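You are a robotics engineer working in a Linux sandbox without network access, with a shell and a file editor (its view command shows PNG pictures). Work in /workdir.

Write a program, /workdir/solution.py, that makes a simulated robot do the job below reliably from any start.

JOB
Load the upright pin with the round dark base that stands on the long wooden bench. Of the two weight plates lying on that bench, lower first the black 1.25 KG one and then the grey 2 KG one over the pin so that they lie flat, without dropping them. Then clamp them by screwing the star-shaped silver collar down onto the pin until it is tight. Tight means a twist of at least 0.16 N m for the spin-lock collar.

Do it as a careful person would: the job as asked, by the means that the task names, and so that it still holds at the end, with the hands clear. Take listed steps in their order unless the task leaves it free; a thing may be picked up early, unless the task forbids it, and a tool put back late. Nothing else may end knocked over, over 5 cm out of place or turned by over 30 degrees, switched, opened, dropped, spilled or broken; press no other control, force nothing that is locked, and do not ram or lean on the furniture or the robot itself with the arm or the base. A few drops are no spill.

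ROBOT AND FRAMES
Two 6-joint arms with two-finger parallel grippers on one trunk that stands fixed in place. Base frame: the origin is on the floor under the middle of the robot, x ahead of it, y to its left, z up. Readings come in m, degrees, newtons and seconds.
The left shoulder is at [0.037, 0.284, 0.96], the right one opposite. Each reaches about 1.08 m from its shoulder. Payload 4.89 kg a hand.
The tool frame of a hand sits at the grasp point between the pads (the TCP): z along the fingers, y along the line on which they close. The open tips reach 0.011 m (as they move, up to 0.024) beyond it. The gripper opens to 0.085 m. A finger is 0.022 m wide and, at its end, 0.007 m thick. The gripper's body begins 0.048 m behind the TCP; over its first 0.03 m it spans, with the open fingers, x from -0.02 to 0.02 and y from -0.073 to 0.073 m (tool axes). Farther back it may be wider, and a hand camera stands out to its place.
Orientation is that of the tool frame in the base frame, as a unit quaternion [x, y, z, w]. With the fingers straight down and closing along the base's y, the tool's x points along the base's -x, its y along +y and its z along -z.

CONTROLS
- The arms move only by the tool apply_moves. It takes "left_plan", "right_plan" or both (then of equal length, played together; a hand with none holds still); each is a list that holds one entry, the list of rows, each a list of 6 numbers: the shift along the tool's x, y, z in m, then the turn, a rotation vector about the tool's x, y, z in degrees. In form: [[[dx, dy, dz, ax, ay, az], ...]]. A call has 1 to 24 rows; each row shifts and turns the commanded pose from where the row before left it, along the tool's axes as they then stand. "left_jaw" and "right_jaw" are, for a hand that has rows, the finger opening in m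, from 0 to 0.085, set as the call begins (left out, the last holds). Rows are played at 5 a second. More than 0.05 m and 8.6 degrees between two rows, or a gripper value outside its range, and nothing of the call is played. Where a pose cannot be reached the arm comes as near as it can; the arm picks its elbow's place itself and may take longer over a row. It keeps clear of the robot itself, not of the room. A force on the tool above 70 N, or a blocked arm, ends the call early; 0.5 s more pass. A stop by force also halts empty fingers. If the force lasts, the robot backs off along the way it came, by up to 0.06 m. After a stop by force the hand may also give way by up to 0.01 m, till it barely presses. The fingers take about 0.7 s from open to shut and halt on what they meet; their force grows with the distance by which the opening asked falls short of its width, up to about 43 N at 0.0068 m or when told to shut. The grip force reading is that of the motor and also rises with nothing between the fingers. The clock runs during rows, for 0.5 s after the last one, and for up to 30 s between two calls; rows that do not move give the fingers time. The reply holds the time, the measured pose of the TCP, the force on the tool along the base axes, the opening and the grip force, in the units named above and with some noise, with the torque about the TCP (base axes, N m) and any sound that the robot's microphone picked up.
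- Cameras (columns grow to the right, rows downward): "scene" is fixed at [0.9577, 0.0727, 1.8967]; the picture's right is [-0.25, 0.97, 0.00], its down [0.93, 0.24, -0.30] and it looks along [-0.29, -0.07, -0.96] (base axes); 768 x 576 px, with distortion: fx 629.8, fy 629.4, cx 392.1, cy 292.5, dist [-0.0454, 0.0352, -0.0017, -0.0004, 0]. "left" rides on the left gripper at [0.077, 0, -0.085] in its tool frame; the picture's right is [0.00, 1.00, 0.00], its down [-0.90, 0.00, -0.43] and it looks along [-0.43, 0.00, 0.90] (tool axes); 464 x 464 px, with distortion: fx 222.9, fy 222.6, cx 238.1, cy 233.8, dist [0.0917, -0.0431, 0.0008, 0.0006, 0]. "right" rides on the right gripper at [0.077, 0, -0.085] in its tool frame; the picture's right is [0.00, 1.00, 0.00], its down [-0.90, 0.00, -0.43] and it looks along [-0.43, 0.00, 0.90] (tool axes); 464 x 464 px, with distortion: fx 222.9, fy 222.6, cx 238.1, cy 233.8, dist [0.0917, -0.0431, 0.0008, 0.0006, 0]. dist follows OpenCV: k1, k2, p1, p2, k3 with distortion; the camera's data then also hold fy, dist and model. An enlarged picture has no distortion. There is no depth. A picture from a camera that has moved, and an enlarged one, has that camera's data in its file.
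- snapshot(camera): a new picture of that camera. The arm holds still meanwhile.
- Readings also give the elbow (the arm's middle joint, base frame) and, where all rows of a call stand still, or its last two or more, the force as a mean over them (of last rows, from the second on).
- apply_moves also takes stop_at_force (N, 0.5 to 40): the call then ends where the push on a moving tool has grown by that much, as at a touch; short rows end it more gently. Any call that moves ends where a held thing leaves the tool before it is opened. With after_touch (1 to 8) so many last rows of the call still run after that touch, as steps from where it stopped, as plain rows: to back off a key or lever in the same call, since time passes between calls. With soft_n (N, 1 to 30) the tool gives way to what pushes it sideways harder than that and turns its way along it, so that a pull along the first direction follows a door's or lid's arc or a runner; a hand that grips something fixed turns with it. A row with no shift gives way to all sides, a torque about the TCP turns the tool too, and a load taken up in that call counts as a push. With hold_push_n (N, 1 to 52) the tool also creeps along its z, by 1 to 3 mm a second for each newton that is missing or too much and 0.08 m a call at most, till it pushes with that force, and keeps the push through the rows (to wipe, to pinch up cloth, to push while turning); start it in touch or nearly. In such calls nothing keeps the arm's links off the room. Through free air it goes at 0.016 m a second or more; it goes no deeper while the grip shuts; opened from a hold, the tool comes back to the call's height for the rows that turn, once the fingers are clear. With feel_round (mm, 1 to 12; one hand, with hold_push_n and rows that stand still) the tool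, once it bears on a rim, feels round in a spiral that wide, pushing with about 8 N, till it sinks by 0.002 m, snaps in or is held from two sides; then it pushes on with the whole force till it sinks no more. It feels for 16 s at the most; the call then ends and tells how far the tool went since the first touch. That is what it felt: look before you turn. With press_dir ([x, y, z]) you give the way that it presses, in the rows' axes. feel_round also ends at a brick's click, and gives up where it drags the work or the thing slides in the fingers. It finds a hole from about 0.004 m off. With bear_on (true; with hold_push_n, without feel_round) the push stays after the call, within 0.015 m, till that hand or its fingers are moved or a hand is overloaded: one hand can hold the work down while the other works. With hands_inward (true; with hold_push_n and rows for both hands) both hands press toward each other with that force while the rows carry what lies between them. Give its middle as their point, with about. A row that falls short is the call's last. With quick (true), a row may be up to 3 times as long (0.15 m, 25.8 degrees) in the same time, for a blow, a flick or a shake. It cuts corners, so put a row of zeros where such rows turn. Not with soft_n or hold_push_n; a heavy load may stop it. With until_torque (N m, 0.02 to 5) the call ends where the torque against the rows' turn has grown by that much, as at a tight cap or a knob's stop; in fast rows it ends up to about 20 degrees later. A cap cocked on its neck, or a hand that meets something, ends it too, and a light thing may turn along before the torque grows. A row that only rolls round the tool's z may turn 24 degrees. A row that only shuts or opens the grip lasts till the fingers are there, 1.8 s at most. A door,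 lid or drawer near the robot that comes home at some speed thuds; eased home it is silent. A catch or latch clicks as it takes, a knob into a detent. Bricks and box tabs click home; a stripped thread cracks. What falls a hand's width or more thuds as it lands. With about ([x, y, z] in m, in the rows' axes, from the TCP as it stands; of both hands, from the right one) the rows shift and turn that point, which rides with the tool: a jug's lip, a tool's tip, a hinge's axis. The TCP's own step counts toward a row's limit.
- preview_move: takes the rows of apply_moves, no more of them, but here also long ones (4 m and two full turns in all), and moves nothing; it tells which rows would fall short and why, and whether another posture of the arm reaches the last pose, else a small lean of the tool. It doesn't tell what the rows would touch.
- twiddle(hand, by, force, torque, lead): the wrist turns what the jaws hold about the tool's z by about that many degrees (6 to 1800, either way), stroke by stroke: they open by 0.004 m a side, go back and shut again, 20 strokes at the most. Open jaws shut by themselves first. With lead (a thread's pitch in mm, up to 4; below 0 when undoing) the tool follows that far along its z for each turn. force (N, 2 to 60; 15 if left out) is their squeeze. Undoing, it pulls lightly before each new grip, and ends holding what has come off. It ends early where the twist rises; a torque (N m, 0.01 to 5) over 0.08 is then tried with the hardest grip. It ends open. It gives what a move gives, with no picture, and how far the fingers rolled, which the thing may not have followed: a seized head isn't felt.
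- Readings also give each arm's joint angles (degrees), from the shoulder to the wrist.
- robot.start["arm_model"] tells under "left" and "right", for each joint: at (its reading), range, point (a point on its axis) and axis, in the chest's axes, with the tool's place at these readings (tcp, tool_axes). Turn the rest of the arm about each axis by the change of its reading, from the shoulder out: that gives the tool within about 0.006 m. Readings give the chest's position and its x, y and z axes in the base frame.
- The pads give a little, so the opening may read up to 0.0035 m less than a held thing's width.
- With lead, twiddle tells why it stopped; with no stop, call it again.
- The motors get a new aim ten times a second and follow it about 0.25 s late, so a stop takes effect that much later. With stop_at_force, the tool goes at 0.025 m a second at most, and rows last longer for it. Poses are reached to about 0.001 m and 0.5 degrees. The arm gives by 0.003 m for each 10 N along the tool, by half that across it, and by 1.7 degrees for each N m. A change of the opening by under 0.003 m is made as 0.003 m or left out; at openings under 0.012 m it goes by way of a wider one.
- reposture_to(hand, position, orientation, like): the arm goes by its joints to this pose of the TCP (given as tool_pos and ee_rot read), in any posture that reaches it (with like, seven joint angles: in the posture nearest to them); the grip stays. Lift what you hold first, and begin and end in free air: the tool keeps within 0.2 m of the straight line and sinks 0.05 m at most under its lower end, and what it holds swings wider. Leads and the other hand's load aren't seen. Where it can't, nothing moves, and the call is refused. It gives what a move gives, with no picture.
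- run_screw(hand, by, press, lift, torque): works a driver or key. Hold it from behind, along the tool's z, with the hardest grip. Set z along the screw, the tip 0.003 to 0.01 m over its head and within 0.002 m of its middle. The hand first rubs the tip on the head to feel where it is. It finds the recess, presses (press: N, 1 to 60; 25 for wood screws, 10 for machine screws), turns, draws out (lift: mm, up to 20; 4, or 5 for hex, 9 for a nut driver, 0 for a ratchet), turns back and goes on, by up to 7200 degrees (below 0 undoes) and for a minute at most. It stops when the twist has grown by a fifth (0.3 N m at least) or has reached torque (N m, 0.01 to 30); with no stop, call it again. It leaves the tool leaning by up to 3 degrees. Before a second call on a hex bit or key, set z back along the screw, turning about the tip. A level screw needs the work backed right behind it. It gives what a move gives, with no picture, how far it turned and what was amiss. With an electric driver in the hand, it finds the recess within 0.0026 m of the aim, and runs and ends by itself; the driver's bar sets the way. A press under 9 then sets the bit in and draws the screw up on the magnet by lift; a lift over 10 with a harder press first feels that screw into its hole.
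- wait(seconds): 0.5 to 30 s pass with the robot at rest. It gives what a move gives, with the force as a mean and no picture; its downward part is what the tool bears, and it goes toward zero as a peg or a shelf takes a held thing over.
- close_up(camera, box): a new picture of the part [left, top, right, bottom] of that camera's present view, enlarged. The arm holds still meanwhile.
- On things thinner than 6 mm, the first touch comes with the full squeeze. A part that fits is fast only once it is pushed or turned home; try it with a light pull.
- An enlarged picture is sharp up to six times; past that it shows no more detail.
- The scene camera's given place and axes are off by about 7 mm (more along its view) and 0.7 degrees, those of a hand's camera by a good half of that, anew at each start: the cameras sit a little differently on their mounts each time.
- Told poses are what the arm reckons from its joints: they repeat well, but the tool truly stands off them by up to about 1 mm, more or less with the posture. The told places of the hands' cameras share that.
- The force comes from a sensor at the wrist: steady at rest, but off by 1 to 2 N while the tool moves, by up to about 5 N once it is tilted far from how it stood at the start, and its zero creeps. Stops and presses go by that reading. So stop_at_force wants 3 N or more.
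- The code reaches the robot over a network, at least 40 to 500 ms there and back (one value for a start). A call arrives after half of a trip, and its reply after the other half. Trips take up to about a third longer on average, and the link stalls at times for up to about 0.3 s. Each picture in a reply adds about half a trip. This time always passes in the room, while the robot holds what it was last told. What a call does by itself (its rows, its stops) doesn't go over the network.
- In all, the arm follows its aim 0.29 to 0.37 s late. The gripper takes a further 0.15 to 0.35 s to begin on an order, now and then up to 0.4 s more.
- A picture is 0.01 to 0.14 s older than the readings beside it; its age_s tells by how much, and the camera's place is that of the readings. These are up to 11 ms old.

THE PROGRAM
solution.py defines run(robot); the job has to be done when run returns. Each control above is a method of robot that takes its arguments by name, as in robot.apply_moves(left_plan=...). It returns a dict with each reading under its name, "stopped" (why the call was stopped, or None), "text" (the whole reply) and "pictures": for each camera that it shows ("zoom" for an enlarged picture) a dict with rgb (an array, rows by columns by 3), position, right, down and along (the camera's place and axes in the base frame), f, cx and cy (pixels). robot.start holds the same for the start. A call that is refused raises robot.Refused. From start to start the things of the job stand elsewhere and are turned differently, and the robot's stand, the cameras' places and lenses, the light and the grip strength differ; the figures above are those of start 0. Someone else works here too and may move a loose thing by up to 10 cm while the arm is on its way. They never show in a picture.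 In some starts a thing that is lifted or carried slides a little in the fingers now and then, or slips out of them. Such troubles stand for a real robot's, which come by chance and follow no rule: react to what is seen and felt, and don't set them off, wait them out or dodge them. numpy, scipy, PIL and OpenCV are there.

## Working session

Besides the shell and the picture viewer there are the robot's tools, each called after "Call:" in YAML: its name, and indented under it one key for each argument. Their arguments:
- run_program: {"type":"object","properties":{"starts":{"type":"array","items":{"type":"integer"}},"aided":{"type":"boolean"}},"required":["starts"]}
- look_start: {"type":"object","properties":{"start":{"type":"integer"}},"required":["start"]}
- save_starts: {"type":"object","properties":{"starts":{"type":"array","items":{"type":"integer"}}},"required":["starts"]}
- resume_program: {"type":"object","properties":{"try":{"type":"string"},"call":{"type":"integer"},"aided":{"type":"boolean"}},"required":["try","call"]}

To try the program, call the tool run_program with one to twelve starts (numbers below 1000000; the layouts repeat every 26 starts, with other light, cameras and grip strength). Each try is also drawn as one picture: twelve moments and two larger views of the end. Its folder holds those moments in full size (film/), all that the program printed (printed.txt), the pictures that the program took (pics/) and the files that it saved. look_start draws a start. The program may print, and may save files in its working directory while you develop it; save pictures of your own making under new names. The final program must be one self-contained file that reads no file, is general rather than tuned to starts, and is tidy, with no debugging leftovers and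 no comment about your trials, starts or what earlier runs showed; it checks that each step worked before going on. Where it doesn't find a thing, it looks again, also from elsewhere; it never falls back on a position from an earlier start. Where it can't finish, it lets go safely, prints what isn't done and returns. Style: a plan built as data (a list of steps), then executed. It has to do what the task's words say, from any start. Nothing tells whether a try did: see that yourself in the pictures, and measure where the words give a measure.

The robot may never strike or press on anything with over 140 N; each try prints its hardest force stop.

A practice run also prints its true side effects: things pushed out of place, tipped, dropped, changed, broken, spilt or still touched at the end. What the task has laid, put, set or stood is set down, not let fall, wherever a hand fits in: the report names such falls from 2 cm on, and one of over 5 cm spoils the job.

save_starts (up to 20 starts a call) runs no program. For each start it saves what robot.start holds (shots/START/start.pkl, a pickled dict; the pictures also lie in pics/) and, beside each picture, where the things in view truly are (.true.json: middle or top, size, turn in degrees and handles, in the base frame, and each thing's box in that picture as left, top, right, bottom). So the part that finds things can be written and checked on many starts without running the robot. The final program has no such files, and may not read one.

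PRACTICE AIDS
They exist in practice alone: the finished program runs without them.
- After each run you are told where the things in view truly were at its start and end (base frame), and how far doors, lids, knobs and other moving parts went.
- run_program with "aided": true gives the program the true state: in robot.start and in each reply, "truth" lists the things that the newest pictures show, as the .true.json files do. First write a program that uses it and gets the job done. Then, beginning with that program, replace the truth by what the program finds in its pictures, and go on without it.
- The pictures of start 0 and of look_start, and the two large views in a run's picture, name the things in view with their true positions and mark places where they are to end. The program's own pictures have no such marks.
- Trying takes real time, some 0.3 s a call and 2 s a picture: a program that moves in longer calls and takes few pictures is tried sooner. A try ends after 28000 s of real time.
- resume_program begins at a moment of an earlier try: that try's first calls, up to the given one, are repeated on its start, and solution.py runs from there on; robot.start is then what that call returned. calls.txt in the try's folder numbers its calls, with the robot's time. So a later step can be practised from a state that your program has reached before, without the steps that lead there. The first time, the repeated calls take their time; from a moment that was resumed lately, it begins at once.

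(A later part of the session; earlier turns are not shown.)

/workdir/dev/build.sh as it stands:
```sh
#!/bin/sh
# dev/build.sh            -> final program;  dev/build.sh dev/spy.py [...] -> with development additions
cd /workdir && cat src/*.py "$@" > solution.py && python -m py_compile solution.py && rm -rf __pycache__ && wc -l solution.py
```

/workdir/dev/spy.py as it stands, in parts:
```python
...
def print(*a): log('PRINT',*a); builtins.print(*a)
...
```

```bash
cd /workdir; python - <<'EOF'
import glob,numpy as np,cv2,json
from PIL import Image
rows=[]
for s in (1043,7291):
    fs=sorted(glob.glob(f'runs/025_start{s}/pics/*_zoom.png'))[:7]
    ims=[]
    for f in fs:
        im=cv2.resize(np.asarray(Image.open(f).convert('RGB')),(220,220),interpolation=cv2.INTER_AREA); cv2.putText(im,f'{s} '+f.split('/')[-1][:3],(3,14),0,0.5,(0,255,255),1); ims.append(im)
    rows.append(np.hstack(ims))
Image.fromarray(np.vstack(rows)).save('v/a.png')
EOF
dev/build.sh; cp solution.py dev/final_b.py; cat src/f_clamp.py | tail -18
```

```text
1157 solution.py
            if self._sinks(pin + probe, PIN_HEIGHT - np.array([0.0, 0.002, 0.004, 0.007])):
                return
            self.carry(pin + probe + (PIN_HEIGHT + 0.004) * UP)
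        raise Setback(f"the {self.name} plate does not go over the pin")

    def set_down(self, z):
        """Lower the plate to its seat and let go. Tells whether it came down level to the height z."""
        place = at_height(self.foot, z)
        self._sinks(place, np.arange(0.005, self.foot[2] - z, 0.015)[::-1])
        for _ in range(8):
            foot, skew, squeeze, load = self._felt()
            if load < 3.0 or (foot[2] < z + 0.003 and squeeze < LANDING_SQUEEZE + 6.0):
                break
            with suppress(Setback):  # a jolt may end the move; go on by feel
                self.nudge(at_height(place, max(foot[2] - 0.003, z + 0.002)), LANDING_SQUEEZE)
        # The hands part as the plate lands, so that they never strain it against what it lies on.
        self._shift(-0.004 * load / WEIGHT[self.name] * UP, (CLAMP_GAP + squeeze / ARM_STIFFNESS) * self.way, 0.005)
        return abs(foot[2] - z) < 0.004 and abs(skew[2]) < 0.004
```

View /workdir/v/a.png

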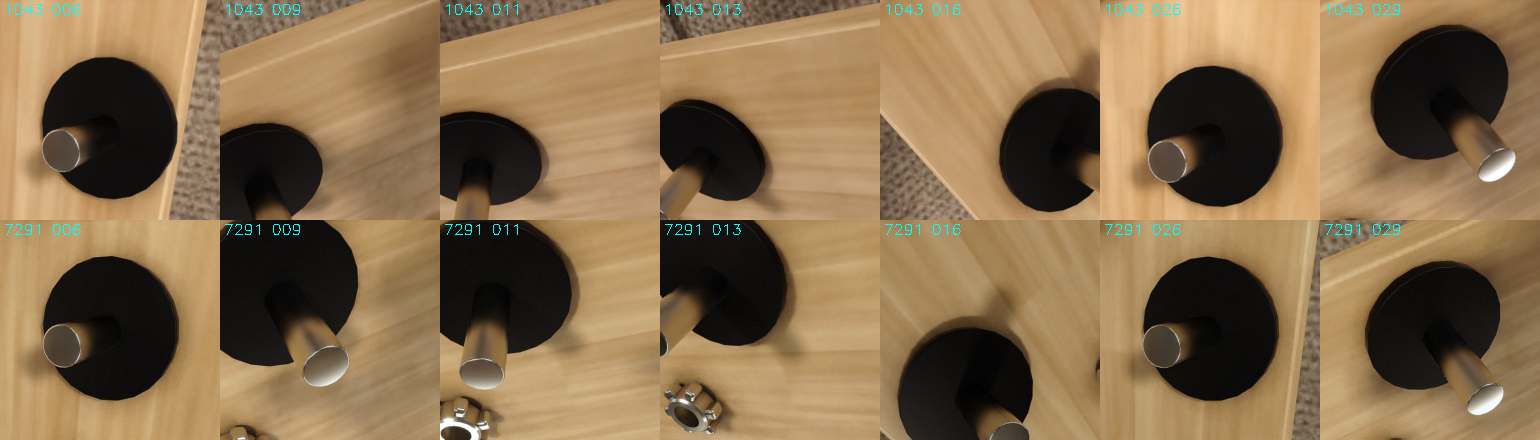

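Call:
run_program:
  starts: [13024,15625,18221,20804,23423,26001,28609,31215,33808,36414,39013,41600]

```text
start 13024: the program ran to its end; ended at 515 s after 250 calls; force stops 0; side effects: none; picture: runs/029_start13024/film.png
truly, at the start (base frame, m): weight plate middle [0.82, 0.312, 0.79], turned 95.0 degrees; loading pin middle [0.808, 0.097, 0.819], turned 34.0 degrees; weight plate middle [0.817, -0.451, 0.79], turned -34.0 degrees
truly, at the end (base frame, m): weight plate middle [0.806, 0.097, 0.8], turned 93.0 degrees; loading pin middle [0.808, 0.097, 0.819], turned 33.0 degrees; weight plate middle [0.807, 0.098, 0.82], turned -35.0 degrees
truly, parts that move: cream keyboard second control key slides from 0 (shut) to 4 (open) mm: -0 at the start, -0 to -0 on the way, -0 at the end; cream keyboard menu key slides from 0 (shut) to 4 (open) mm: -0 at the start, -0 to -0 on the way, -0 at the end; cream keyboard fn key slides from 0 (shut) to 4 (open) mm: -0 at the start, -0 to -0 on the way, -0 at the end; cream keyboard second shift key slides from 0 (shut) to 4 (open) mm: -0 at the start, -0 to -0 on the way, -0 at the end; cream keyboard second alt key slides from 0 (shut) to 4 (open) mm: -0 at the start, -0 to -0 on the way, -0 at the end; cream keyboard query key slides from 0 (shut) to 4 (open) mm: -0 at the start, -0 to -0 on the way, -0 at the end; cream keyboard dot key slides from 0 (shut) to 4 (open) mm: -0 at the start, -0 to -0 on the way, -0 at the end; cream keyboard quote key slides from 0 (shut) to 4 (open) mm: -0 at the start, -0 to -0 on the way, -0 at the end
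The collar is tight, at 0.30 N m.
Done.

start 15625: the program ran to its end; ended at 481 s after 240 calls; force stops 0; side effects: none; picture: runs/029_start15625/film.png
truly, at the start (base frame, m): weight plate middle [0.782, 0.398, 0.79], turned -103.0 degrees; loading pin middle [0.808, 0.034, 0.819], turned -71.0 degrees; weight plate middle [0.828, -0.48, 0.79], turned -155.0 degrees; spin-lock collar middle [0.87, -0.12, 0.791], turned -90.0 degrees
truly, at the end (base frame, m): weight plate middle [0.806, 0.033, 0.8], turned -104.0 degrees; loading pin middle [0.808, 0.034, 0.819], turned -71.0 degrees; weight plate middle [0.806, 0.035, 0.82], turned -155.0 degrees
truly, parts that move: cream keyboard second control key slides from 0 (shut) to 4 (open) mm: -0 at the start, -0 to -0 on the way, -0 at the end; cream keyboard menu key slides from 0 (shut) to 4 (open) mm: -0 at the start, -0 to -0 on the way, -0 at the end; cream keyboard fn key slides from 0 (shut) to 4 (open) mm: -0 at the start, -0 to -0 on the way, -0 at the end; cream keyboard second shift key slides from 0 (shut) to 4 (open) mm: -0 at the start, -0 to -0 on the way, -0 at the end; cream keyboard second alt key slides from 0 (shut) to 4 (open) mm: -0 at the start, -0 to -0 on the way, -0 at the end; cream keyboard query key slides from 0 (shut) to 4 (open) mm: -0 at the start, -0 to -0 on the way, -0 at the end; cream keyboard dot key slides from 0 (shut) to 4 (open) mm: -0 at the start, -0 to -0 on the way, -0 at the end; cream keyboard quote key slides from 0 (shut) to 4 (open) mm: -0 at the start, -0 to -0 on the way, -0 at the end
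The collar is tight, at 0.26 N m.
Done.

start 18221: the program ran to its end; ended at 532 s after 264 calls; force stops 0; side effects: none; picture: runs/029_start18221/film.png
truly, at the start (base frame, m): weight plate middle [0.865, 0.419, 0.79], turned 165.0 degrees; loading pin middle [0.952, 0.037, 0.819], turned 167.0 degrees; weight plate middle [0.832, -0.353, 0.79], turned 119.0 degrees
truly, at the end (base frame, m): weight plate middle [0.9, 0.084, 0.8], turned 164.0 degrees; loading pin middle [0.902, 0.085, 0.819], turned 167.0 degrees; weight plate middle [0.9, 0.083, 0.82], turned 118.0 degrees
truly, parts that move: cream keyboard second control key slides from 0 (shut) to 4 (open) mm: -0 at the start, -0 to -0 on the way, -0 at the end; cream keyboard menu key slides from 0 (shut) to 4 (open) mm: -0 at the start, -0 to -0 on the way, -0 at the end; cream keyboard second shift key slides from 0 (shut) to 4 (open) mm: -0 at the start, -0 to -0 on the way, -0 at the end; cream keyboard fn key slides from 0 (shut) to 4 (open) mm: -0 at the start, -0 to -0 on the way, -0 at the end; cream keyboard slash key slides from 0 (shut) to 4 (open) mm: -0 at the start, -0 to -0 on the way, -0 at the end; cream keyboard query key slides from 0 (shut) to 4 (open) mm: -0 at the start, -0 to -0 on the way, -0 at the end; battery tester test button slides from 0 (shut) to 2 (open) mm: -0 at the start, -0 to -0 on the way, -0 at the end; cream keyboard quote key slides from 0 (shut) to 4 (open) mm: -0 at the start, -0 to -0 on the way, -0 at the end
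The collar is tight, at 0.25 N m.
Done.

start 20804: the program ran to its end; ended at 509 s after 248 calls; force stops 0; side effects: none; picture: runs/029_start20804/film.png
truly, at the start (base frame, m): weight plate middle [0.764, 0.219, 0.79], turned 19.0 degrees; loading pin middle [0.912, 0.038, 0.819], turned 18.0 degrees; weight plate middle [0.804, -0.334, 0.79], turned 157.0 degrees; cream keyboard fn key middle [0.976, 0.247, 0.806], slid to -0.0 (shut 0.0, open 0.004); cream keyboard second alt key middle [0.976, 0.27, 0.806], slid to -0.0 (shut 0.0, open 0.004); cream keyboard menu key middle [0.976, 0.223, 0.806], slid to -0.0 (shut 0.0, open 0.004); cream keyboard second control key middle [0.976, 0.199, 0.806], slid to -0.0 (shut 0.0, open 0.004); cream keyboard space key middle [0.976, 0.342, 0.806], slid to -0.0 (shut 0.0, open 0.004)
truly, at the end (base frame, m): weight plate middle [0.901, 0.055, 0.8], turned 19.0 degrees; loading pin middle [0.902, 0.057, 0.819], turned 17.0 degrees; weight plate middle [0.901, 0.056, 0.82], turned 158.0 degrees
truly, parts that move: cream keyboard fn key slides from 0 (shut) to 4 (open) mm: -0 at the start, -0 to -0 on the way, -0 at the end; cream keyboard second alt key slides from 0 (shut) to 4 (open) mm: -0 at the start, -0 to -0 on the way, -0 at the end; cream keyboard menu key slides from 0 (shut) to 4 (open) mm: -0 at the start, -0 to -0 on the way, -0 at the end; cream keyboard second control key slides from 0 (shut) to 4 (open) mm: -0 at the start, -0 to -0 on the way, -0 at the end; cream keyboard space key slides from 0 (shut) to 4 (open) mm: -0 at the start, -0 to -0 on the way, -0 at the end; cream keyboard second shift key slides from 0 (shut) to 4 (open) mm: -0 at the start,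 -0 to -0 on the way, -0 at the end; cream keyboard slash key slides from 0 (shut) to 4 (open) mm: -0 at the start, -0 to -0 on the way, -0 at the end; cream keyboard query key slides from 0 (shut) to 4 (open) mm: -0 at the start, -0 to -0 on the way, -0 at the end
The collar is tight, at 0.28 N m.
Done.

start 23423: the program ran to its end; ended at 553 s after 245 calls; force stops 0; side effects: none; picture: runs/029_start23423/film.png
truly, at the start (base frame, m): weight plate middle [0.713, 0.353, 0.79], turned -76.0 degrees; loading pin middle [0.879, 0.086, 0.819], turned -13.0 degrees; weight plate middle [0.797, -0.269, 0.79], turned 94.0 degrees; spin-lock collar middle [0.82, -0.02, 0.791], turned -90.0 degrees; cream keyboard second alt key middle [0.926, 0.32, 0.806], slid to -0.0 (shut 0.0, open 0.004); cream keyboard fn key middle [0.926, 0.297, 0.806], slid to -0.0 (shut 0.0, open 0.004); cream keyboard space key middle [0.926, 0.392, 0.806], slid to -0.0 (shut 0.0, open 0.004); cream keyboard menu key middle [0.926, 0.273, 0.806], slid to -0.0 (shut 0.0, open 0.004); cream keyboard second control key middle [0.926, 0.249, 0.806], slid to -0.0 (shut 0.0, open 0.004); cream keyboard comma key middle [0.945, 0.337, 0.806], slid to -0.0 (shut 0.0, open 0.004); cream keyboard m key middle [0.945, 0.356, 0.806], slid to -0.0 (shut 0.0, open 0.004); cream keyboard dot key middle [0.945, 0.318, 0.806], slid to -0.0 (shut 0.0, open 0.004); cream keyboard n key middle [0.945, 0.375, 0.806], slid to -0.0 (shut 0.0, open 0.004); cream keyboard alt key middle [0.926, 0.463, 0.806], slid to -0.0 (shut 0.0, open 0.004); cream keyboard query key middle [0.945, 0.299, 0.806], slid to -0.0 (shut 0.0, open 0.004); cream keyboard b key middle [0.945, 0.394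, 0.806], slid to -0.0 (shut 0.0, open 0.004)
truly, at the end (base frame, m): weight plate middle [0.879, 0.107, 0.8], turned -78.0 degrees; loading pin middle [0.879, 0.107, 0.819], turned -14.0 degrees; weight plate middle [0.878, 0.106, 0.82], turned 94.0 degrees
truly, parts that move: cream keyboard second alt key slides from 0 (shut) to 4 (open) mm: -0 at the start, -0 to -0 on the way, -0 at the end; cream keyboard fn key slides from 0 (shut) to 4 (open) mm: -0 at the start, -0 to -0 on the way, -0 at the end; cream keyboard space key slides from 0 (shut) to 4 (open) mm: -0 at the start, -0 to -0 on the way, -0 at the end; cream keyboard menu key slides from 0 (shut) to 4 (open) mm: -0 at the start, -0 to -0 on the way, -0 at the end; cream keyboard second control key slides from 0 (shut) to 4 (open) mm: -0 at the start, -0 to -0 on the way, -0 at the end; cream keyboard comma key slides from 0 (shut) to 4 (open) mm: -0 at the start, -0 to -0 on the way, -0 at the end; cream keyboard m key slides from 0 (shut) to 4 (open) mm: -0 at the start, -0 to -0 on the way, -0 at the end; cream keyboard dot key slides from 0 (shut) to 4 (open) mm: -0 at the start, -0 to -0 on the way, -0 at the end
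The collar is tight, at 0.31 N m.
Done.

start 26001: the program ran to its end; ended at 504 s after 253 calls; force stops 0; side effects: none; picture: runs/029_start26001/film.png
truly, at the start (base frame, m): weight plate middle [0.793, 0.417, 0.79], turned -86.0 degrees; loading pin middle [0.805, 0.011, 0.819], turned -145.0 degrees; weight plate middle [0.832, -0.504, 0.79], turned -133.0 degrees
truly, at the end (base frame, m): weight plate middle [0.804, 0.009, 0.8], turned -86.0 degrees; loading pin middle [0.805, 0.011, 0.819], turned -146.0 degrees; weight plate middle [0.804, 0.012, 0.82], turned -133.0 degrees
truly, parts that move: cream keyboard second control key slides from 0 (shut) to 4 (open) mm: -0 at the start, -0 to -0 on the way, -0 at the end; cream keyboard menu key slides from 0 (shut) to 4 (open) mm: -0 at the start, -0 to -0 on the way, -0 at the end; cream keyboard fn key slides from 0 (shut) to 4 (open) mm: -0 at the start, -0 to -0 on the way, -0 at the end; cream keyboard second shift key slides from 0 (shut) to 4 (open) mm: -0 at the start, -0 to -0 on the way, -0 at the end; cream keyboard second alt key slides from 0 (shut) to 4 (open) mm: -0 at the start, -0 to -0 on the way, -0 at the end; cream keyboard query key slides from 0 (shut) to 4 (open) mm: -0 at the start, -0 to -0 on the way, -0 at the end; cream keyboard dot key slides from 0 (shut) to 4 (open) mm: -0 at the start, -0 to -0 on the way, -0 at the end; cream keyboard quote key slides from 0 (shut) to 4 (open) mm: -0 at the start, -0 to -0 on the way, -0 at the end
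The collar is tight, at 0.29 N m.
Done.

start 28609: the program ran to its end; ended at 615 s after 244 calls; force stops 0; side effects: none; picture: runs/029_start28609/film.png
truly, at the start (base frame, m): weight plate middle [0.84, 0.278, 0.79], turned 58.0 degrees; loading pin middle [0.809, 0.052, 0.819], turned -164.0 degrees; weight plate middle [0.842, -0.387, 0.79], turned -151.0 degrees
truly, at the end (base frame, m): weight plate middle [0.808, 0.05, 0.8], turned 57.0 degrees; loading pin middle [0.809, 0.052, 0.819], turned -164.0 degrees; weight plate middle [0.807, 0.054, 0.82], turned -150.0 degrees
truly, parts that move: cream keyboard second control key slides from 0 (shut) to 4 (open) mm: -0 at the start, -0 to -0 on the way, -0 at the end; cream keyboard menu key slides from 0 (shut) to 4 (open) mm: -0 at the start, -0 to -0 on the way, -0 at the end; cream keyboard second shift key slides from 0 (shut) to 4 (open) mm: -0 at the start, -0 to -0 on the way, -0 at the end; cream keyboard fn key slides from 0 (shut) to 4 (open) mm: -0 at the start, -0 to -0 on the way, -0 at the end; cream keyboard second alt key slides from 0 (shut) to 4 (open) mm: -0 at the start, -0 to -0 on the way, -0 at the end; cream keyboard query key slides from 0 (shut) to 4 (open) mm: -0 at the start, -0 to -0 on the way, -0 at the end; cream keyboard dot key slides from 0 (shut) to 4 (open) mm: -0 at the start, -0 to -0 on the way, -0 at the end; cream keyboard quote key slides from 0 (shut) to 4 (open) mm: -0 at the start, -0 to -0 on the way, -0 at the end
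The collar is tight, at 0.26 N m.
Done.

start 31215: the program ran to its end; ended at 547 s after 253 calls; force stops 0; side effects: none; picture: runs/029_start31215/film.png
truly, at the start (base frame, m): weight plate middle [0.745, 0.381, 0.79], turned -179.0 degrees; loading pin middle [0.846, 0.06, 0.819], turned 31.0 degrees; weight plate middle [0.702, -0.463, 0.79], turned 92.0 degrees; cream keyboard second alt key middle [0.926, 0.27, 0.806], slid to -0.0 (shut 0.0, open 0.004); cream keyboard fn key middle [0.926, 0.247, 0.806], slid to -0.0 (shut 0.0, open 0.004); cream keyboard space key middle [0.926, 0.342, 0.806], slid to -0.0 (shut 0.0, open 0.004); cream keyboard menu key middle [0.926, 0.223, 0.806], slid to -0.0 (shut 0.0, open 0.004); cream keyboard second control key middle [0.926, 0.199, 0.806], slid to -0.0 (shut 0.0, open 0.004); cream keyboard comma key middle [0.945, 0.287, 0.806], slid to -0.0 (shut 0.0, open 0.004); cream keyboard m key middle [0.945, 0.306, 0.806], slid to -0.0 (shut 0.0, open 0.004); cream keyboard dot key middle [0.945, 0.268, 0.806], slid to -0.0 (shut 0.0, open 0.004); cream keyboard n key middle [0.945, 0.325, 0.806], slid to -0.0 (shut 0.0, open 0.004); cream keyboard query key middle [0.945, 0.249, 0.806], slid to -0.0 (shut 0.0, open 0.004)
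truly, at the end (base frame, m): weight plate middle [0.844, 0.059, 0.8], turned 179.0 degrees; loading pin middle [0.847, 0.06, 0.819], turned 30.0 degrees; weight plate middle [0.844, 0.06, 0.82], turned 92.0 degrees
truly, parts that move: cream keyboard second alt key slides from 0 (shut) to 4 (open) mm: -0 at the start, -0 to -0 on the way, -0 at the end; cream keyboard fn key slides from 0 (shut) to 4 (open) mm: -0 at the start, -0 to -0 on the way, -0 at the end; cream keyboard space key slides from 0 (shut) to 4 (open) mm: -0 at the start, -0 to -0 on the way, -0 at the end; cream keyboard menu key slides from 0 (shut) to 4 (open) mm: -0 at the start, -0 to -0 on the way, -0 at the end; cream keyboard second control key slides from 0 (shut) to 4 (open) mm: -0 at the start, -0 to -0 on the way, -0 at the end; cream keyboard comma key slides from 0 (shut) to 4 (open) mm: -0 at the start, -0 to -0 on the way, -0 at the end; cream keyboard m key slides from 0 (shut) to 4 (open) mm: -0 at the start, -0 to -0 on the way, -0 at the end; cream keyboard dot key slides from 0 (shut) to 4 (open) mm: -0 at the start, -0 to -0 on the way, -0 at the end
The collar is tight, at 0.29 N m.
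Done.

start 33808: the program ran to its end; ended at 561 s after 241 calls; force stops 0; side effects: none; picture: runs/029_start33808/film.png
truly, at the start (base frame, m): weight plate middle [0.86, 0.348, 0.79], turned -97.0 degrees; loading pin middle [0.856, 0.175, 0.819], turned -136.0 degrees; weight plate middle [0.838, -0.358, 0.79], turned -12.0 degrees; spin-lock collar middle [0.87, -0.02, 0.791], turned -90.0 degrees
truly, at the end (base frame, m): weight plate middle [0.855, 0.174, 0.8], turned -98.0 degrees; loading pin middle [0.856, 0.174, 0.819], turned -136.0 degrees; weight plate middle [0.854, 0.174, 0.82], turned -13.0 degrees
truly, parts that move: cream keyboard second control key slides from 0 (shut) to 4 (open) mm: -0 at the start, -0 to -0 on the way, -0 at the end; cream keyboard menu key slides from 0 (shut) to 4 (open) mm: -0 at the start, -0 to -0 on the way, -0 at the end; cream keyboard fn key slides from 0 (shut) to 4 (open) mm: -0 at the start, -0 to -0 on the way, -0 at the end; cream keyboard second shift key slides from 0 (shut) to 4 (open) mm: -0 at the start, -0 to -0 on the way, -0 at the end; cream keyboard second alt key slides from 0 (shut) to 4 (open) mm: -0 at the start, -0 to -0 on the way, -0 at the end; cream keyboard query key slides from 0 (shut) to 4 (open) mm: -0 at the start, -0 to -0 on the way, -0 at the end; cream keyboard dot key slides from 0 (shut) to 4 (open) mm: -0 at the start, -0 to -0 on the way, -0 at the end; cream keyboard quote key slides from 0 (shut) to 4 (open) mm: -0 at the start, -0 to -0 on the way, -0 at the end
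The collar is tight, at 0.29 N m.
Done.

start 36414: the program ran to its end; ended at 507 s after 241 calls; force stops 0; side effects: none; picture: runs/029_start36414/film.png
truly, at the start (base frame, m): weight plate middle [0.766, 0.299, 0.79], turned 91.0 degrees; loading pin middle [0.863, 0.129, 0.819], turned -13.0 degrees; weight plate middle [0.802, -0.236, 0.79], turned 176.0 degrees; cream keyboard space key middle [0.976, 0.392, 0.806], slid to -0.0 (shut 0.0, open 0.004); cream keyboard alt key middle [0.976, 0.463, 0.806], slid to -0.0 (shut 0.0, open 0.004); cream keyboard sys key middle [0.976, 0.487, 0.806], slid to -0.0 (shut 0.0, open 0.004); cream keyboard second alt key middle [0.976, 0.321, 0.806], slid to -0.0 (shut 0.0, open 0.004); cream keyboard control key middle [0.976, 0.511, 0.806], slid to -0.0 (shut 0.0, open 0.004); cream keyboard v key middle [0.995, 0.413, 0.806], slid to -0.0 (shut 0.0, open 0.004); cream keyboard b key middle [0.995, 0.394, 0.806], slid to -0.0 (shut 0.0, open 0.004); cream keyboard c key middle [0.995, 0.432, 0.806], slid to -0.0 (shut 0.0, open 0.004); cream keyboard fn key middle [0.976, 0.297, 0.806], slid to -0.0 (shut 0.0, open 0.004); cream keyboard n key middle [0.995, 0.375, 0.806], slid to -0.0 (shut 0.0, open 0.004); cream keyboard x key middle [0.995, 0.451, 0.806], slid to -0.0 (shut 0.0, open 0.004); cream keyboard m key middle [0.995, 0.356, 0.806], slid to -0.0 (shut 0.0, open 0.004); cream keyboard z key middle [0.995, 0.47, 0.806], slid to -0.0 (shut 0.0, open 0.004)
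truly, at the end (base frame, m): weight plate middle [0.861, 0.129, 0.8], turned 90.0 degrees; loading pin middle [0.863, 0.129, 0.819], turned -13.0 degrees; weight plate middle [0.86, 0.128, 0.82], turned 174.0 degrees
truly, parts that move: cream keyboard space key slides from 0 (shut) to 4 (open) mm: -0 at the start, -0 to -0 on the way, -0 at the end; cream keyboard alt key slides from 0 (shut) to 4 (open) mm: -0 at the start, -0 to -0 on the way, -0 at the end; cream keyboard sys key slides from 0 (shut) to 4 (open) mm: -0 at the start, -0 to -0 on the way, -0 at the end; cream keyboard second alt key slides from 0 (shut) to 4 (open) mm: -0 at the start, -0 to -0 on the way, -0 at the end; cream keyboard control key slides from 0 (shut) to 4 (open) mm: -0 at the start, -0 to -0 on the way, -0 at the end; cream keyboard v key slides from 0 (shut) to 4 (open) mm: -0 at the start, -0 to -0 on the way, -0 at the end; cream keyboard b key slides from 0 (shut) to 4 (open) mm: -0 at the start, -0 to -0 on the way, -0 at the end; cream keyboard c key slides from 0 (shut) to 4 (open) mm: -0 at the start, -0 to -0 on the way, -0 at the end
The collar is tight, at 0.28 N m.
Done.

start 39013: the program ran to its end; ended at 458 s after 228 calls; force stops 0; side effects: none; picture: runs/029_start39013/film.png
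truly, at the start (base frame, m): weight plate middle [0.831, 0.324, 0.79], turned 26.0 degrees; loading pin middle [0.755, 0.031, 0.819], turned -37.0 degrees; weight plate middle [0.83, -0.225, 0.79], turned -52.0 degrees; cream keyboard space key middle [0.976, 0.342, 0.806], slid to -0.0 (shut 0.0, open 0.004); cream keyboard alt key middle [0.976, 0.413, 0.806], slid to -0.0 (shut 0.0, open 0.004); cream keyboard second alt key middle [0.976, 0.27, 0.806], slid to -0.0 (shut 0.0, open 0.004); cream keyboard sys key middle [0.976, 0.437, 0.806], slid to -0.0 (shut 0.0, open 0.004); cream keyboard fn key middle [0.976, 0.247, 0.806], slid to -0.0 (shut 0.0, open 0.004); cream keyboard b key middle [0.995, 0.344, 0.806], slid to -0.0 (shut 0.0, open 0.004); cream keyboard n key middle [0.995, 0.325, 0.806], slid to -0.0 (shut 0.0, open 0.004); cream keyboard v key middle [0.995, 0.363, 0.806], slid to -0.0 (shut 0.0, open 0.004); cream keyboard control key middle [0.976, 0.46, 0.806], slid to -0.0 (shut 0.0, open 0.004); cream keyboard m key middle [0.995, 0.306, 0.806], slid to -0.0 (shut 0.0, open 0.004); cream keyboard menu key middle [0.976, 0.223, 0.806], slid to -0.0 (shut 0.0, open 0.004); cream keyboard c key middle [0.995, 0.382, 0.806], slid to -0.0 (shut 0.0, open 0.004); cream keyboard comma key middle [0.995, 0.287, 0.806], slid to -0.0 (shut 0.0, open 0.004)
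truly, at the end (base frame, m): weight plate middle [0.754, 0.03, 0.8], turned 25.0 degrees; loading pin middle [0.755, 0.032, 0.819], turned -37.0 degrees; weight plate middle [0.753, 0.033, 0.82], turned -52.0 degrees
truly, parts that move: cream keyboard space key slides from 0 (shut) to 4 (open) mm: -0 at the start, -0 to -0 on the way, -0 at the end; cream keyboard alt key slides from 0 (shut) to 4 (open) mm: -0 at the start, -0 to -0 on the way, -0 at the end; cream keyboard second alt key slides from 0 (shut) to 4 (open) mm: -0 at the start, -0 to -0 on the way, -0 at the end; cream keyboard sys key slides from 0 (shut) to 4 (open) mm: -0 at the start, -0 to -0 on the way, -0 at the end; cream keyboard fn key slides from 0 (shut) to 4 (open) mm: -0 at the start, -0 to -0 on the way, -0 at the end; cream keyboard b key slides from 0 (shut) to 4 (open) mm: -0 at the start, -0 to -0 on the way, -0 at the end; cream keyboard n key slides from 0 (shut) to 4 (open) mm: -0 at the start, -0 to -0 on the way, -0 at the end; cream keyboard v key slides from 0 (shut) to 4 (open) mm: -0 at the start, -0 to -0 on the way, -0 at the end
The collar is tight, at 0.28 N m.
Done.

start 41600: the program ran to its end; ended at 502 s after 242 calls; force stops 0; side effects: none; picture: runs/029_start41600/film.png
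truly, at the start (base frame, m): weight plate middle [0.796, 0.407, 0.79], turned -103.0 degrees; loading pin middle [0.803, 0.082, 0.819], turned -83.0 degrees; weight plate middle [0.735, -0.397, 0.79], turned 164.0 degrees; spin-lock collar middle [0.82, -0.12, 0.791], turned -90.0 degrees; cream keyboard fn key middle [0.926, 0.197, 0.806], slid to -0.0 (shut 0.0, open 0.004); cream keyboard second alt key middle [0.926, 0.22, 0.806], slid to -0.0 (shut 0.0, open 0.004); cream keyboard menu key middle [0.926, 0.173, 0.806], slid to -0.0 (shut 0.0, open 0.004); cream keyboard second control key middle [0.926, 0.149, 0.806], slid to -0.0 (shut 0.0, open 0.004); cream keyboard space key middle [0.926, 0.292, 0.806], slid to -0.0 (shut 0.0, open 0.004)
truly, at the end (base frame, m): weight plate middle [0.801, 0.082, 0.8], turned -104.0 degrees; loading pin middle [0.803, 0.082, 0.819], turned -84.0 degrees; weight plate middle [0.801, 0.083, 0.82], turned 164.0 degrees
truly, parts that move: cream keyboard fn key slides from 0 (shut) to 4 (open) mm: -0 at the start, -0 to -0 on the way, -0 at the end; cream keyboard second alt key slides from 0 (shut) to 4 (open) mm: -0 at the start, -0 to -0 on the way, -0 at the end; cream keyboard menu key slides from 0 (shut) to 4 (open) mm: -0 at the start, -0 to -0 on the way, -0 at the end; cream keyboard second control key slides from 0 (shut) to 4 (open) mm: -0 at the start, -0 to -0 on the way, -0 at the end; cream keyboard space key slides from 0 (shut) to 4 (open) mm: -0 at the start, -0 to -0 on the way, -0 at the end; cream keyboard second shift key slides from 0 (shut) to 4 (open) mm: -0 at the start, -0 to -0 on the way, -0 at the end; cream keyboard query key slides from 0 (shut) to 4 (open) mm: -0 at the start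, -0 to -0 on the way, -0 at the end; cream keyboard dot key slides from 0 (shut) to 4 (open) mm: -0 at the start, -0 to -0 on the way, -0 at the end
The collar is tight, at 0.30 N m.
Done.
```

```bash
cd /workdir; for d in runs/029_*; do cmp solution.py $d/solution.py; done; echo compared; ls runs/029_start13024/film; grep -n "#" solution.py | grep -v -- "-----" | cut -c1-170; grep -n "print(" solution.py
```

```text
compared
00_0s.png
01_29s.png
02_61s.png
03_86s.png
04_113s.png
05_142s.png
06_169s.png
07_214s.png
08_267s.png
09_341s.png
10_422s.png
11_515s.png
18:HANDS = {"left": 1, "right": -1}  # each with its side of the robot
21:# The things (m, N). A thing's place is its foot: the middle of its underside.
163:# The open gripper with its camera, as balls (x, y, z, radius) in the tool frame.
333:# A shape is made of circles (radius, height over the thing's foot). Its tone tells whether its
334:# outline is darker (1) or brighter (-1) inside; with tone 0 the circles themselves are edges.
518:SURE_GLINT = 0.53  # the merit from which a glint is taken for the collar
712:# One hand's grips: the TCP's height over the thing's foot, how far it stands to the side and
713:# back along the fingers, the width that is felt, and the tilts that the hand may have.
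748:# Where to try the hole next, round the expected place of the pin.
836:            with suppress(Setback):  # a jolt may end the move; go on by feel
838:        # The hands part as the plate lands, so that they never strain it against what it lies on.
846:OUTLOOKS = np.array([(0.72, 0.25, 1.20), (0.66, 0.45, 1.20), (0.80, 0.17, 1.20)])  # of the left hand
848:THREAD_START, THREAD_END = 0.061, 0.052  # the collar's foot over the bench
860:        self.attempt = 0  # each attempt at a step looks from other places
861:        self.loaded = self.offered = 0  # plates on the pin, and plates that were brought over it
863:        self.screw_openings = [0.0598, 0.0588, 0.0578, 0.0560, 0.0]  # the first is in use
865:    # -- moving
898:    # -- looking
971:    # -- the plates
1026:    # -- the collar
1091:                print(f"The collar is tight, at {twist:.2f} N m.")
1144:            print(f"{step.text}: {setback}")
1156:        print(f"the hands could not be taken clear: {setback}")
1157:    print("Not done: " + "; ".join(step.text for step in left) if left else "Done.")
```

View /workdir/runs/029_start18221/film.png

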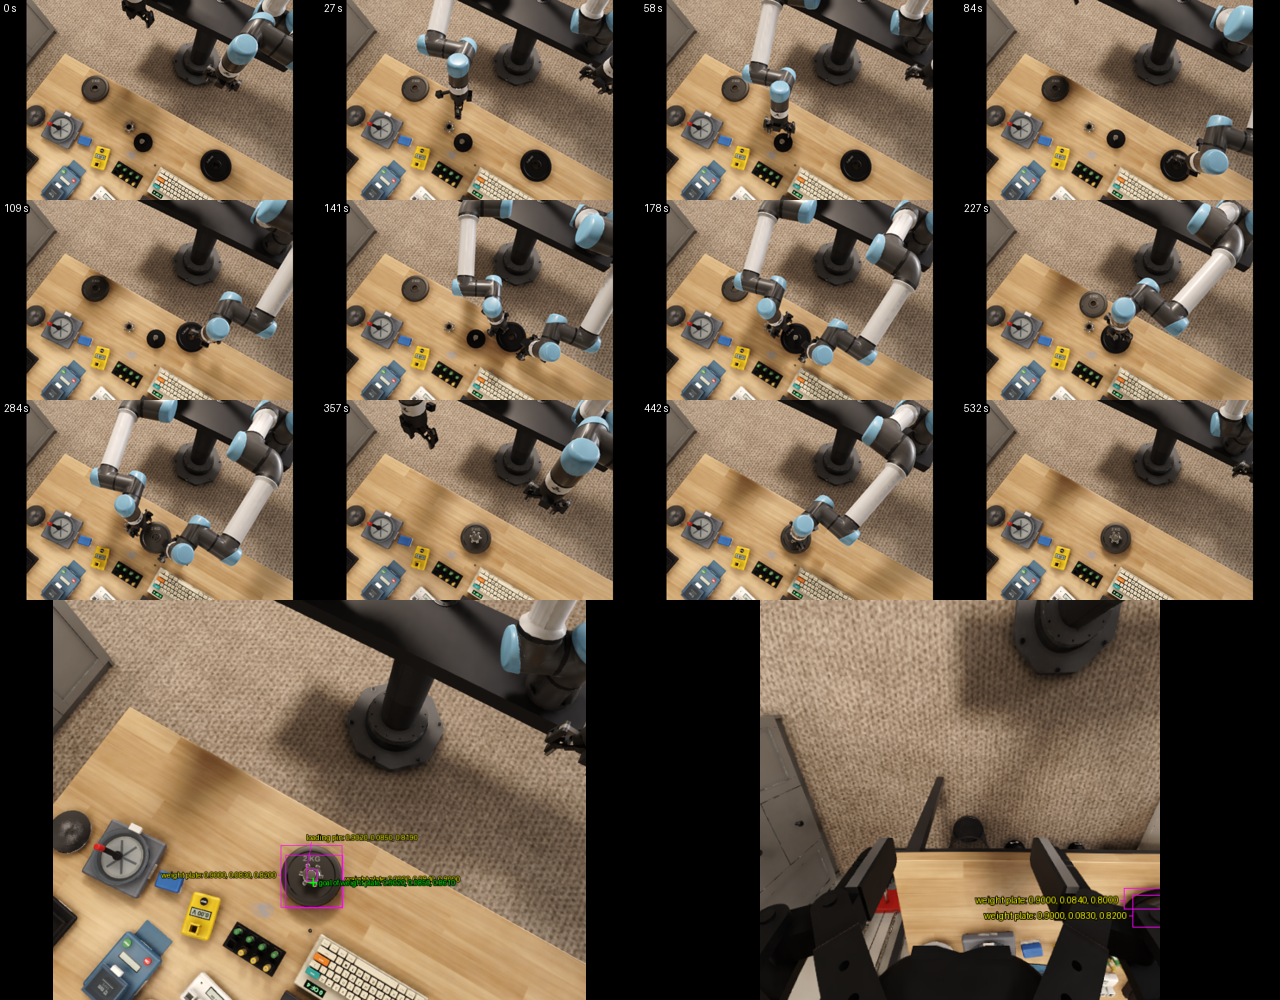

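```bash
cd /workdir; python - <<'EOF'
import glob,numpy as np,cv2
from PIL import Image
ims=[]
for d in sorted(glob.glob('runs/029_*')):
    film=np.asarray(Image.open(d+'/film.png').convert('RGB')).astype(int)[600:1000,53:586]
    m=(film[...,0]>200)&(film[...,2]>200)&(film[...,1]<90)
    last=np.asarray(Image.open(sorted(glob.glob(d+'/film/*.png'))[-1]).convert('RGB'))
    ys,xs=np.nonzero(m); s=last.shape[0]/400
    cx,cy=(xs.min()+xs.max())/2*s,(ys.min()+ys.max())/2*s
    h=int(60*s); im=cv2.getRectSubPix(last,(2*h,2*h),(float(cx),float(cy)))
    im=cv2.resize(im,(360,360),interpolation=cv2.INTER_CUBIC); cv2.putText(im,d.split('start')[1],(4,18),0,0.6,(0,255,255),2); ims.append(im)
Image.fromarray(np.vstack([np.hstack(ims[i:i+4]) for i in (0,4,8)])).save('v/a.png')
EOF
tail -qn2 runs/029_*/printed.txt | paste - - | sort | uniq -c; cat runs/029_*/printed.txt | wc -l
```

```text
      1 The collar is tight, at 0.25 N m.	Done.
      2 The collar is tight, at 0.26 N m.	Done.
      3 The collar is tight, at 0.28 N m.	Done.
      3 The collar is tight, at 0.29 N m.	Done.
      2 The collar is tight, at 0.30 N m.	Done.
      1 The collar is tight, at 0.31 N m.	Done.
24
```

View /workdir/v/a.png

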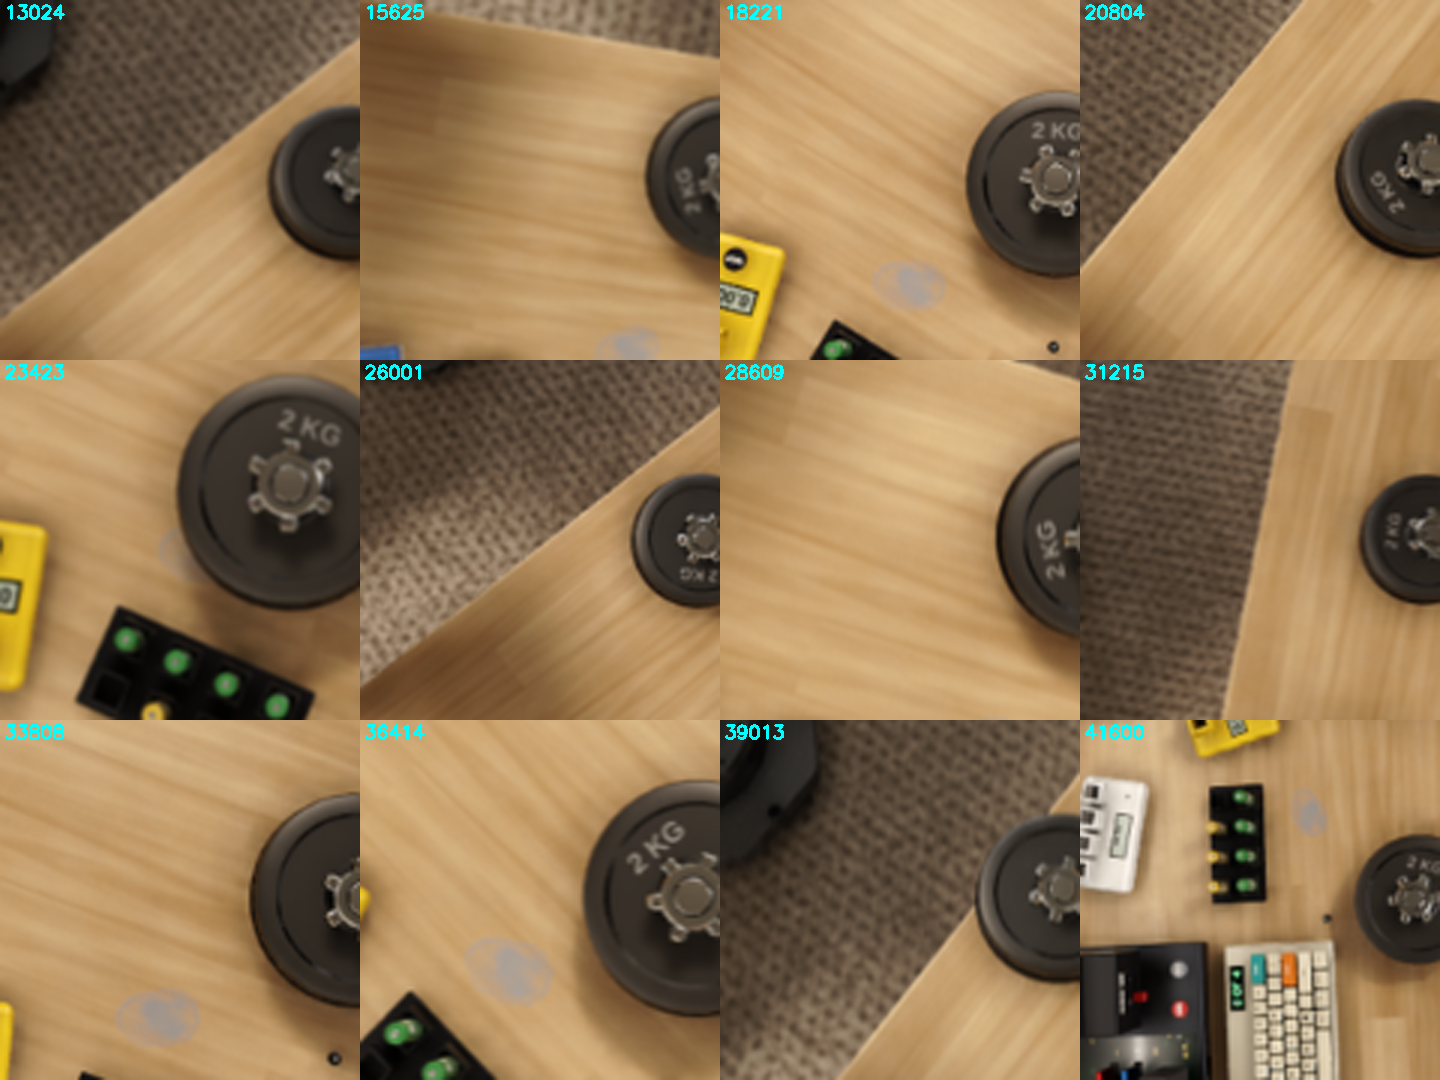

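```bash
cd /workdir; python - <<'EOF'
import glob,numpy as np,cv2
from PIL import Image
ims=[]
for d in sorted(glob.glob('runs/029_*')):
    film=np.asarray(Image.open(d+'/film.png').convert('RGB')).astype(int)[600:1000,0:640]
    m=(film[...,0]>200)&(film[...,2]>200)&(film[...,1]<90)
    last=np.asarray(Image.open(sorted(glob.glob(d+'/film/*.png'))[-1]).convert('RGB'))
    ys,xs=np.nonzero(m); s=last.shape[0]/400
    cx,cy=last.shape[1]/2+((xs.min()+xs.max())/2-320)*s,(ys.min()+ys.max())/2*s
    h=int(55*s); im=cv2.getRectSubPix(last,(2*h,2*h),(float(cx),float(cy)))
    im=cv2.resize(im,(340,340),interpolation=cv2.INTER_CUBIC); cv2.putText(im,d.split('start')[1],(4,18),0,0.6,(0,255,255),2); ims.append(im)
print(last.shape)
Image.fromarray(np.vstack([np.hstack(ims[i:i+4]) for i in (0,4,8)])).save('v/a.png')
EOF
```

```text
(400, 640, 3)
```

View /workdir/v/a.png

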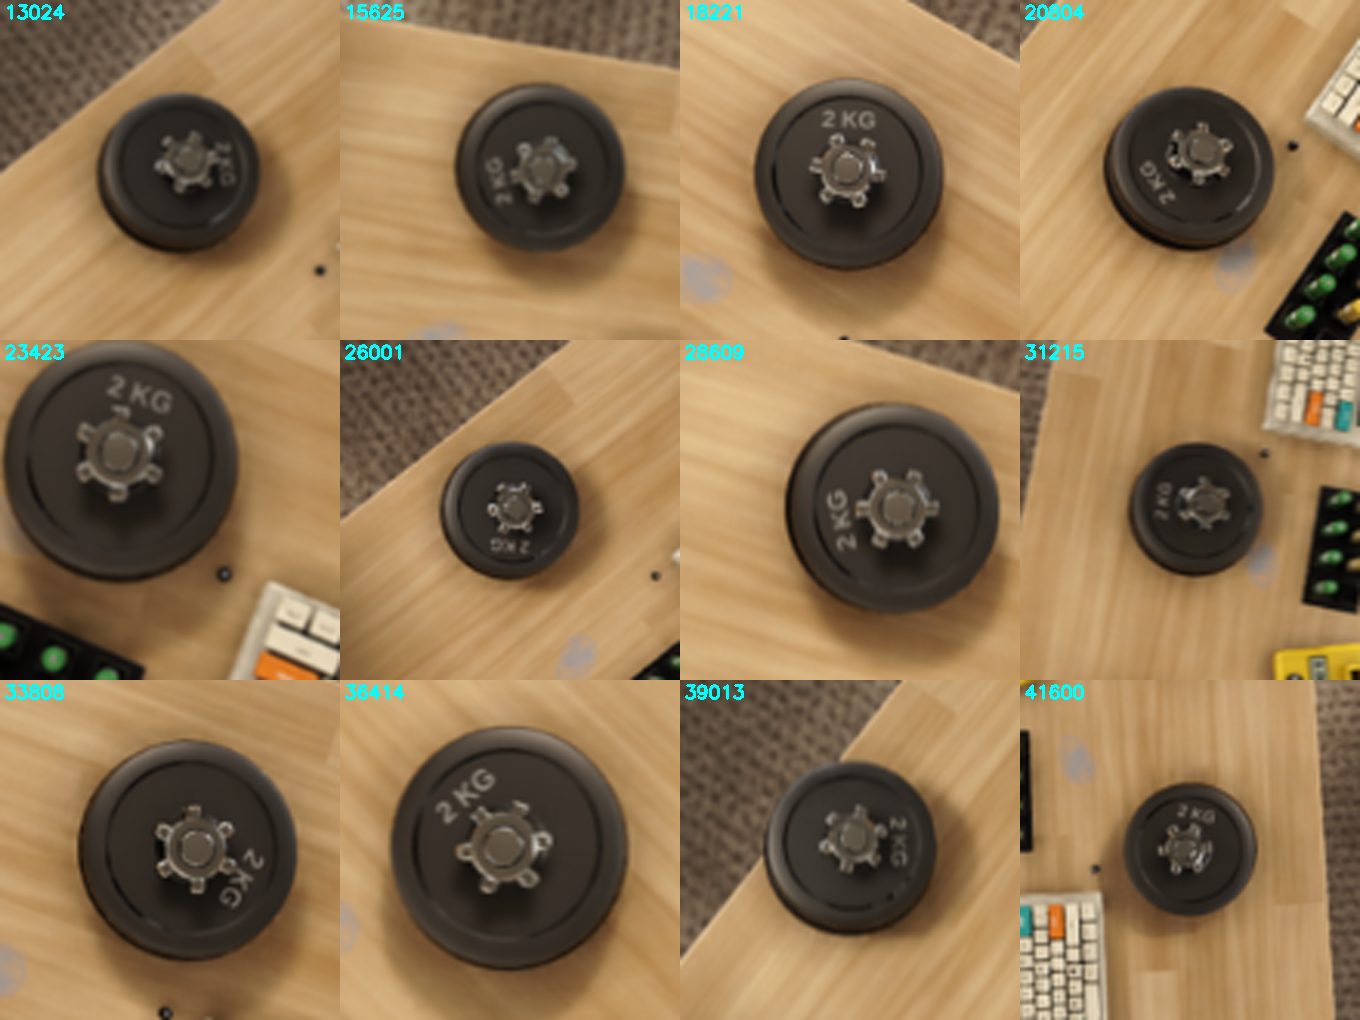

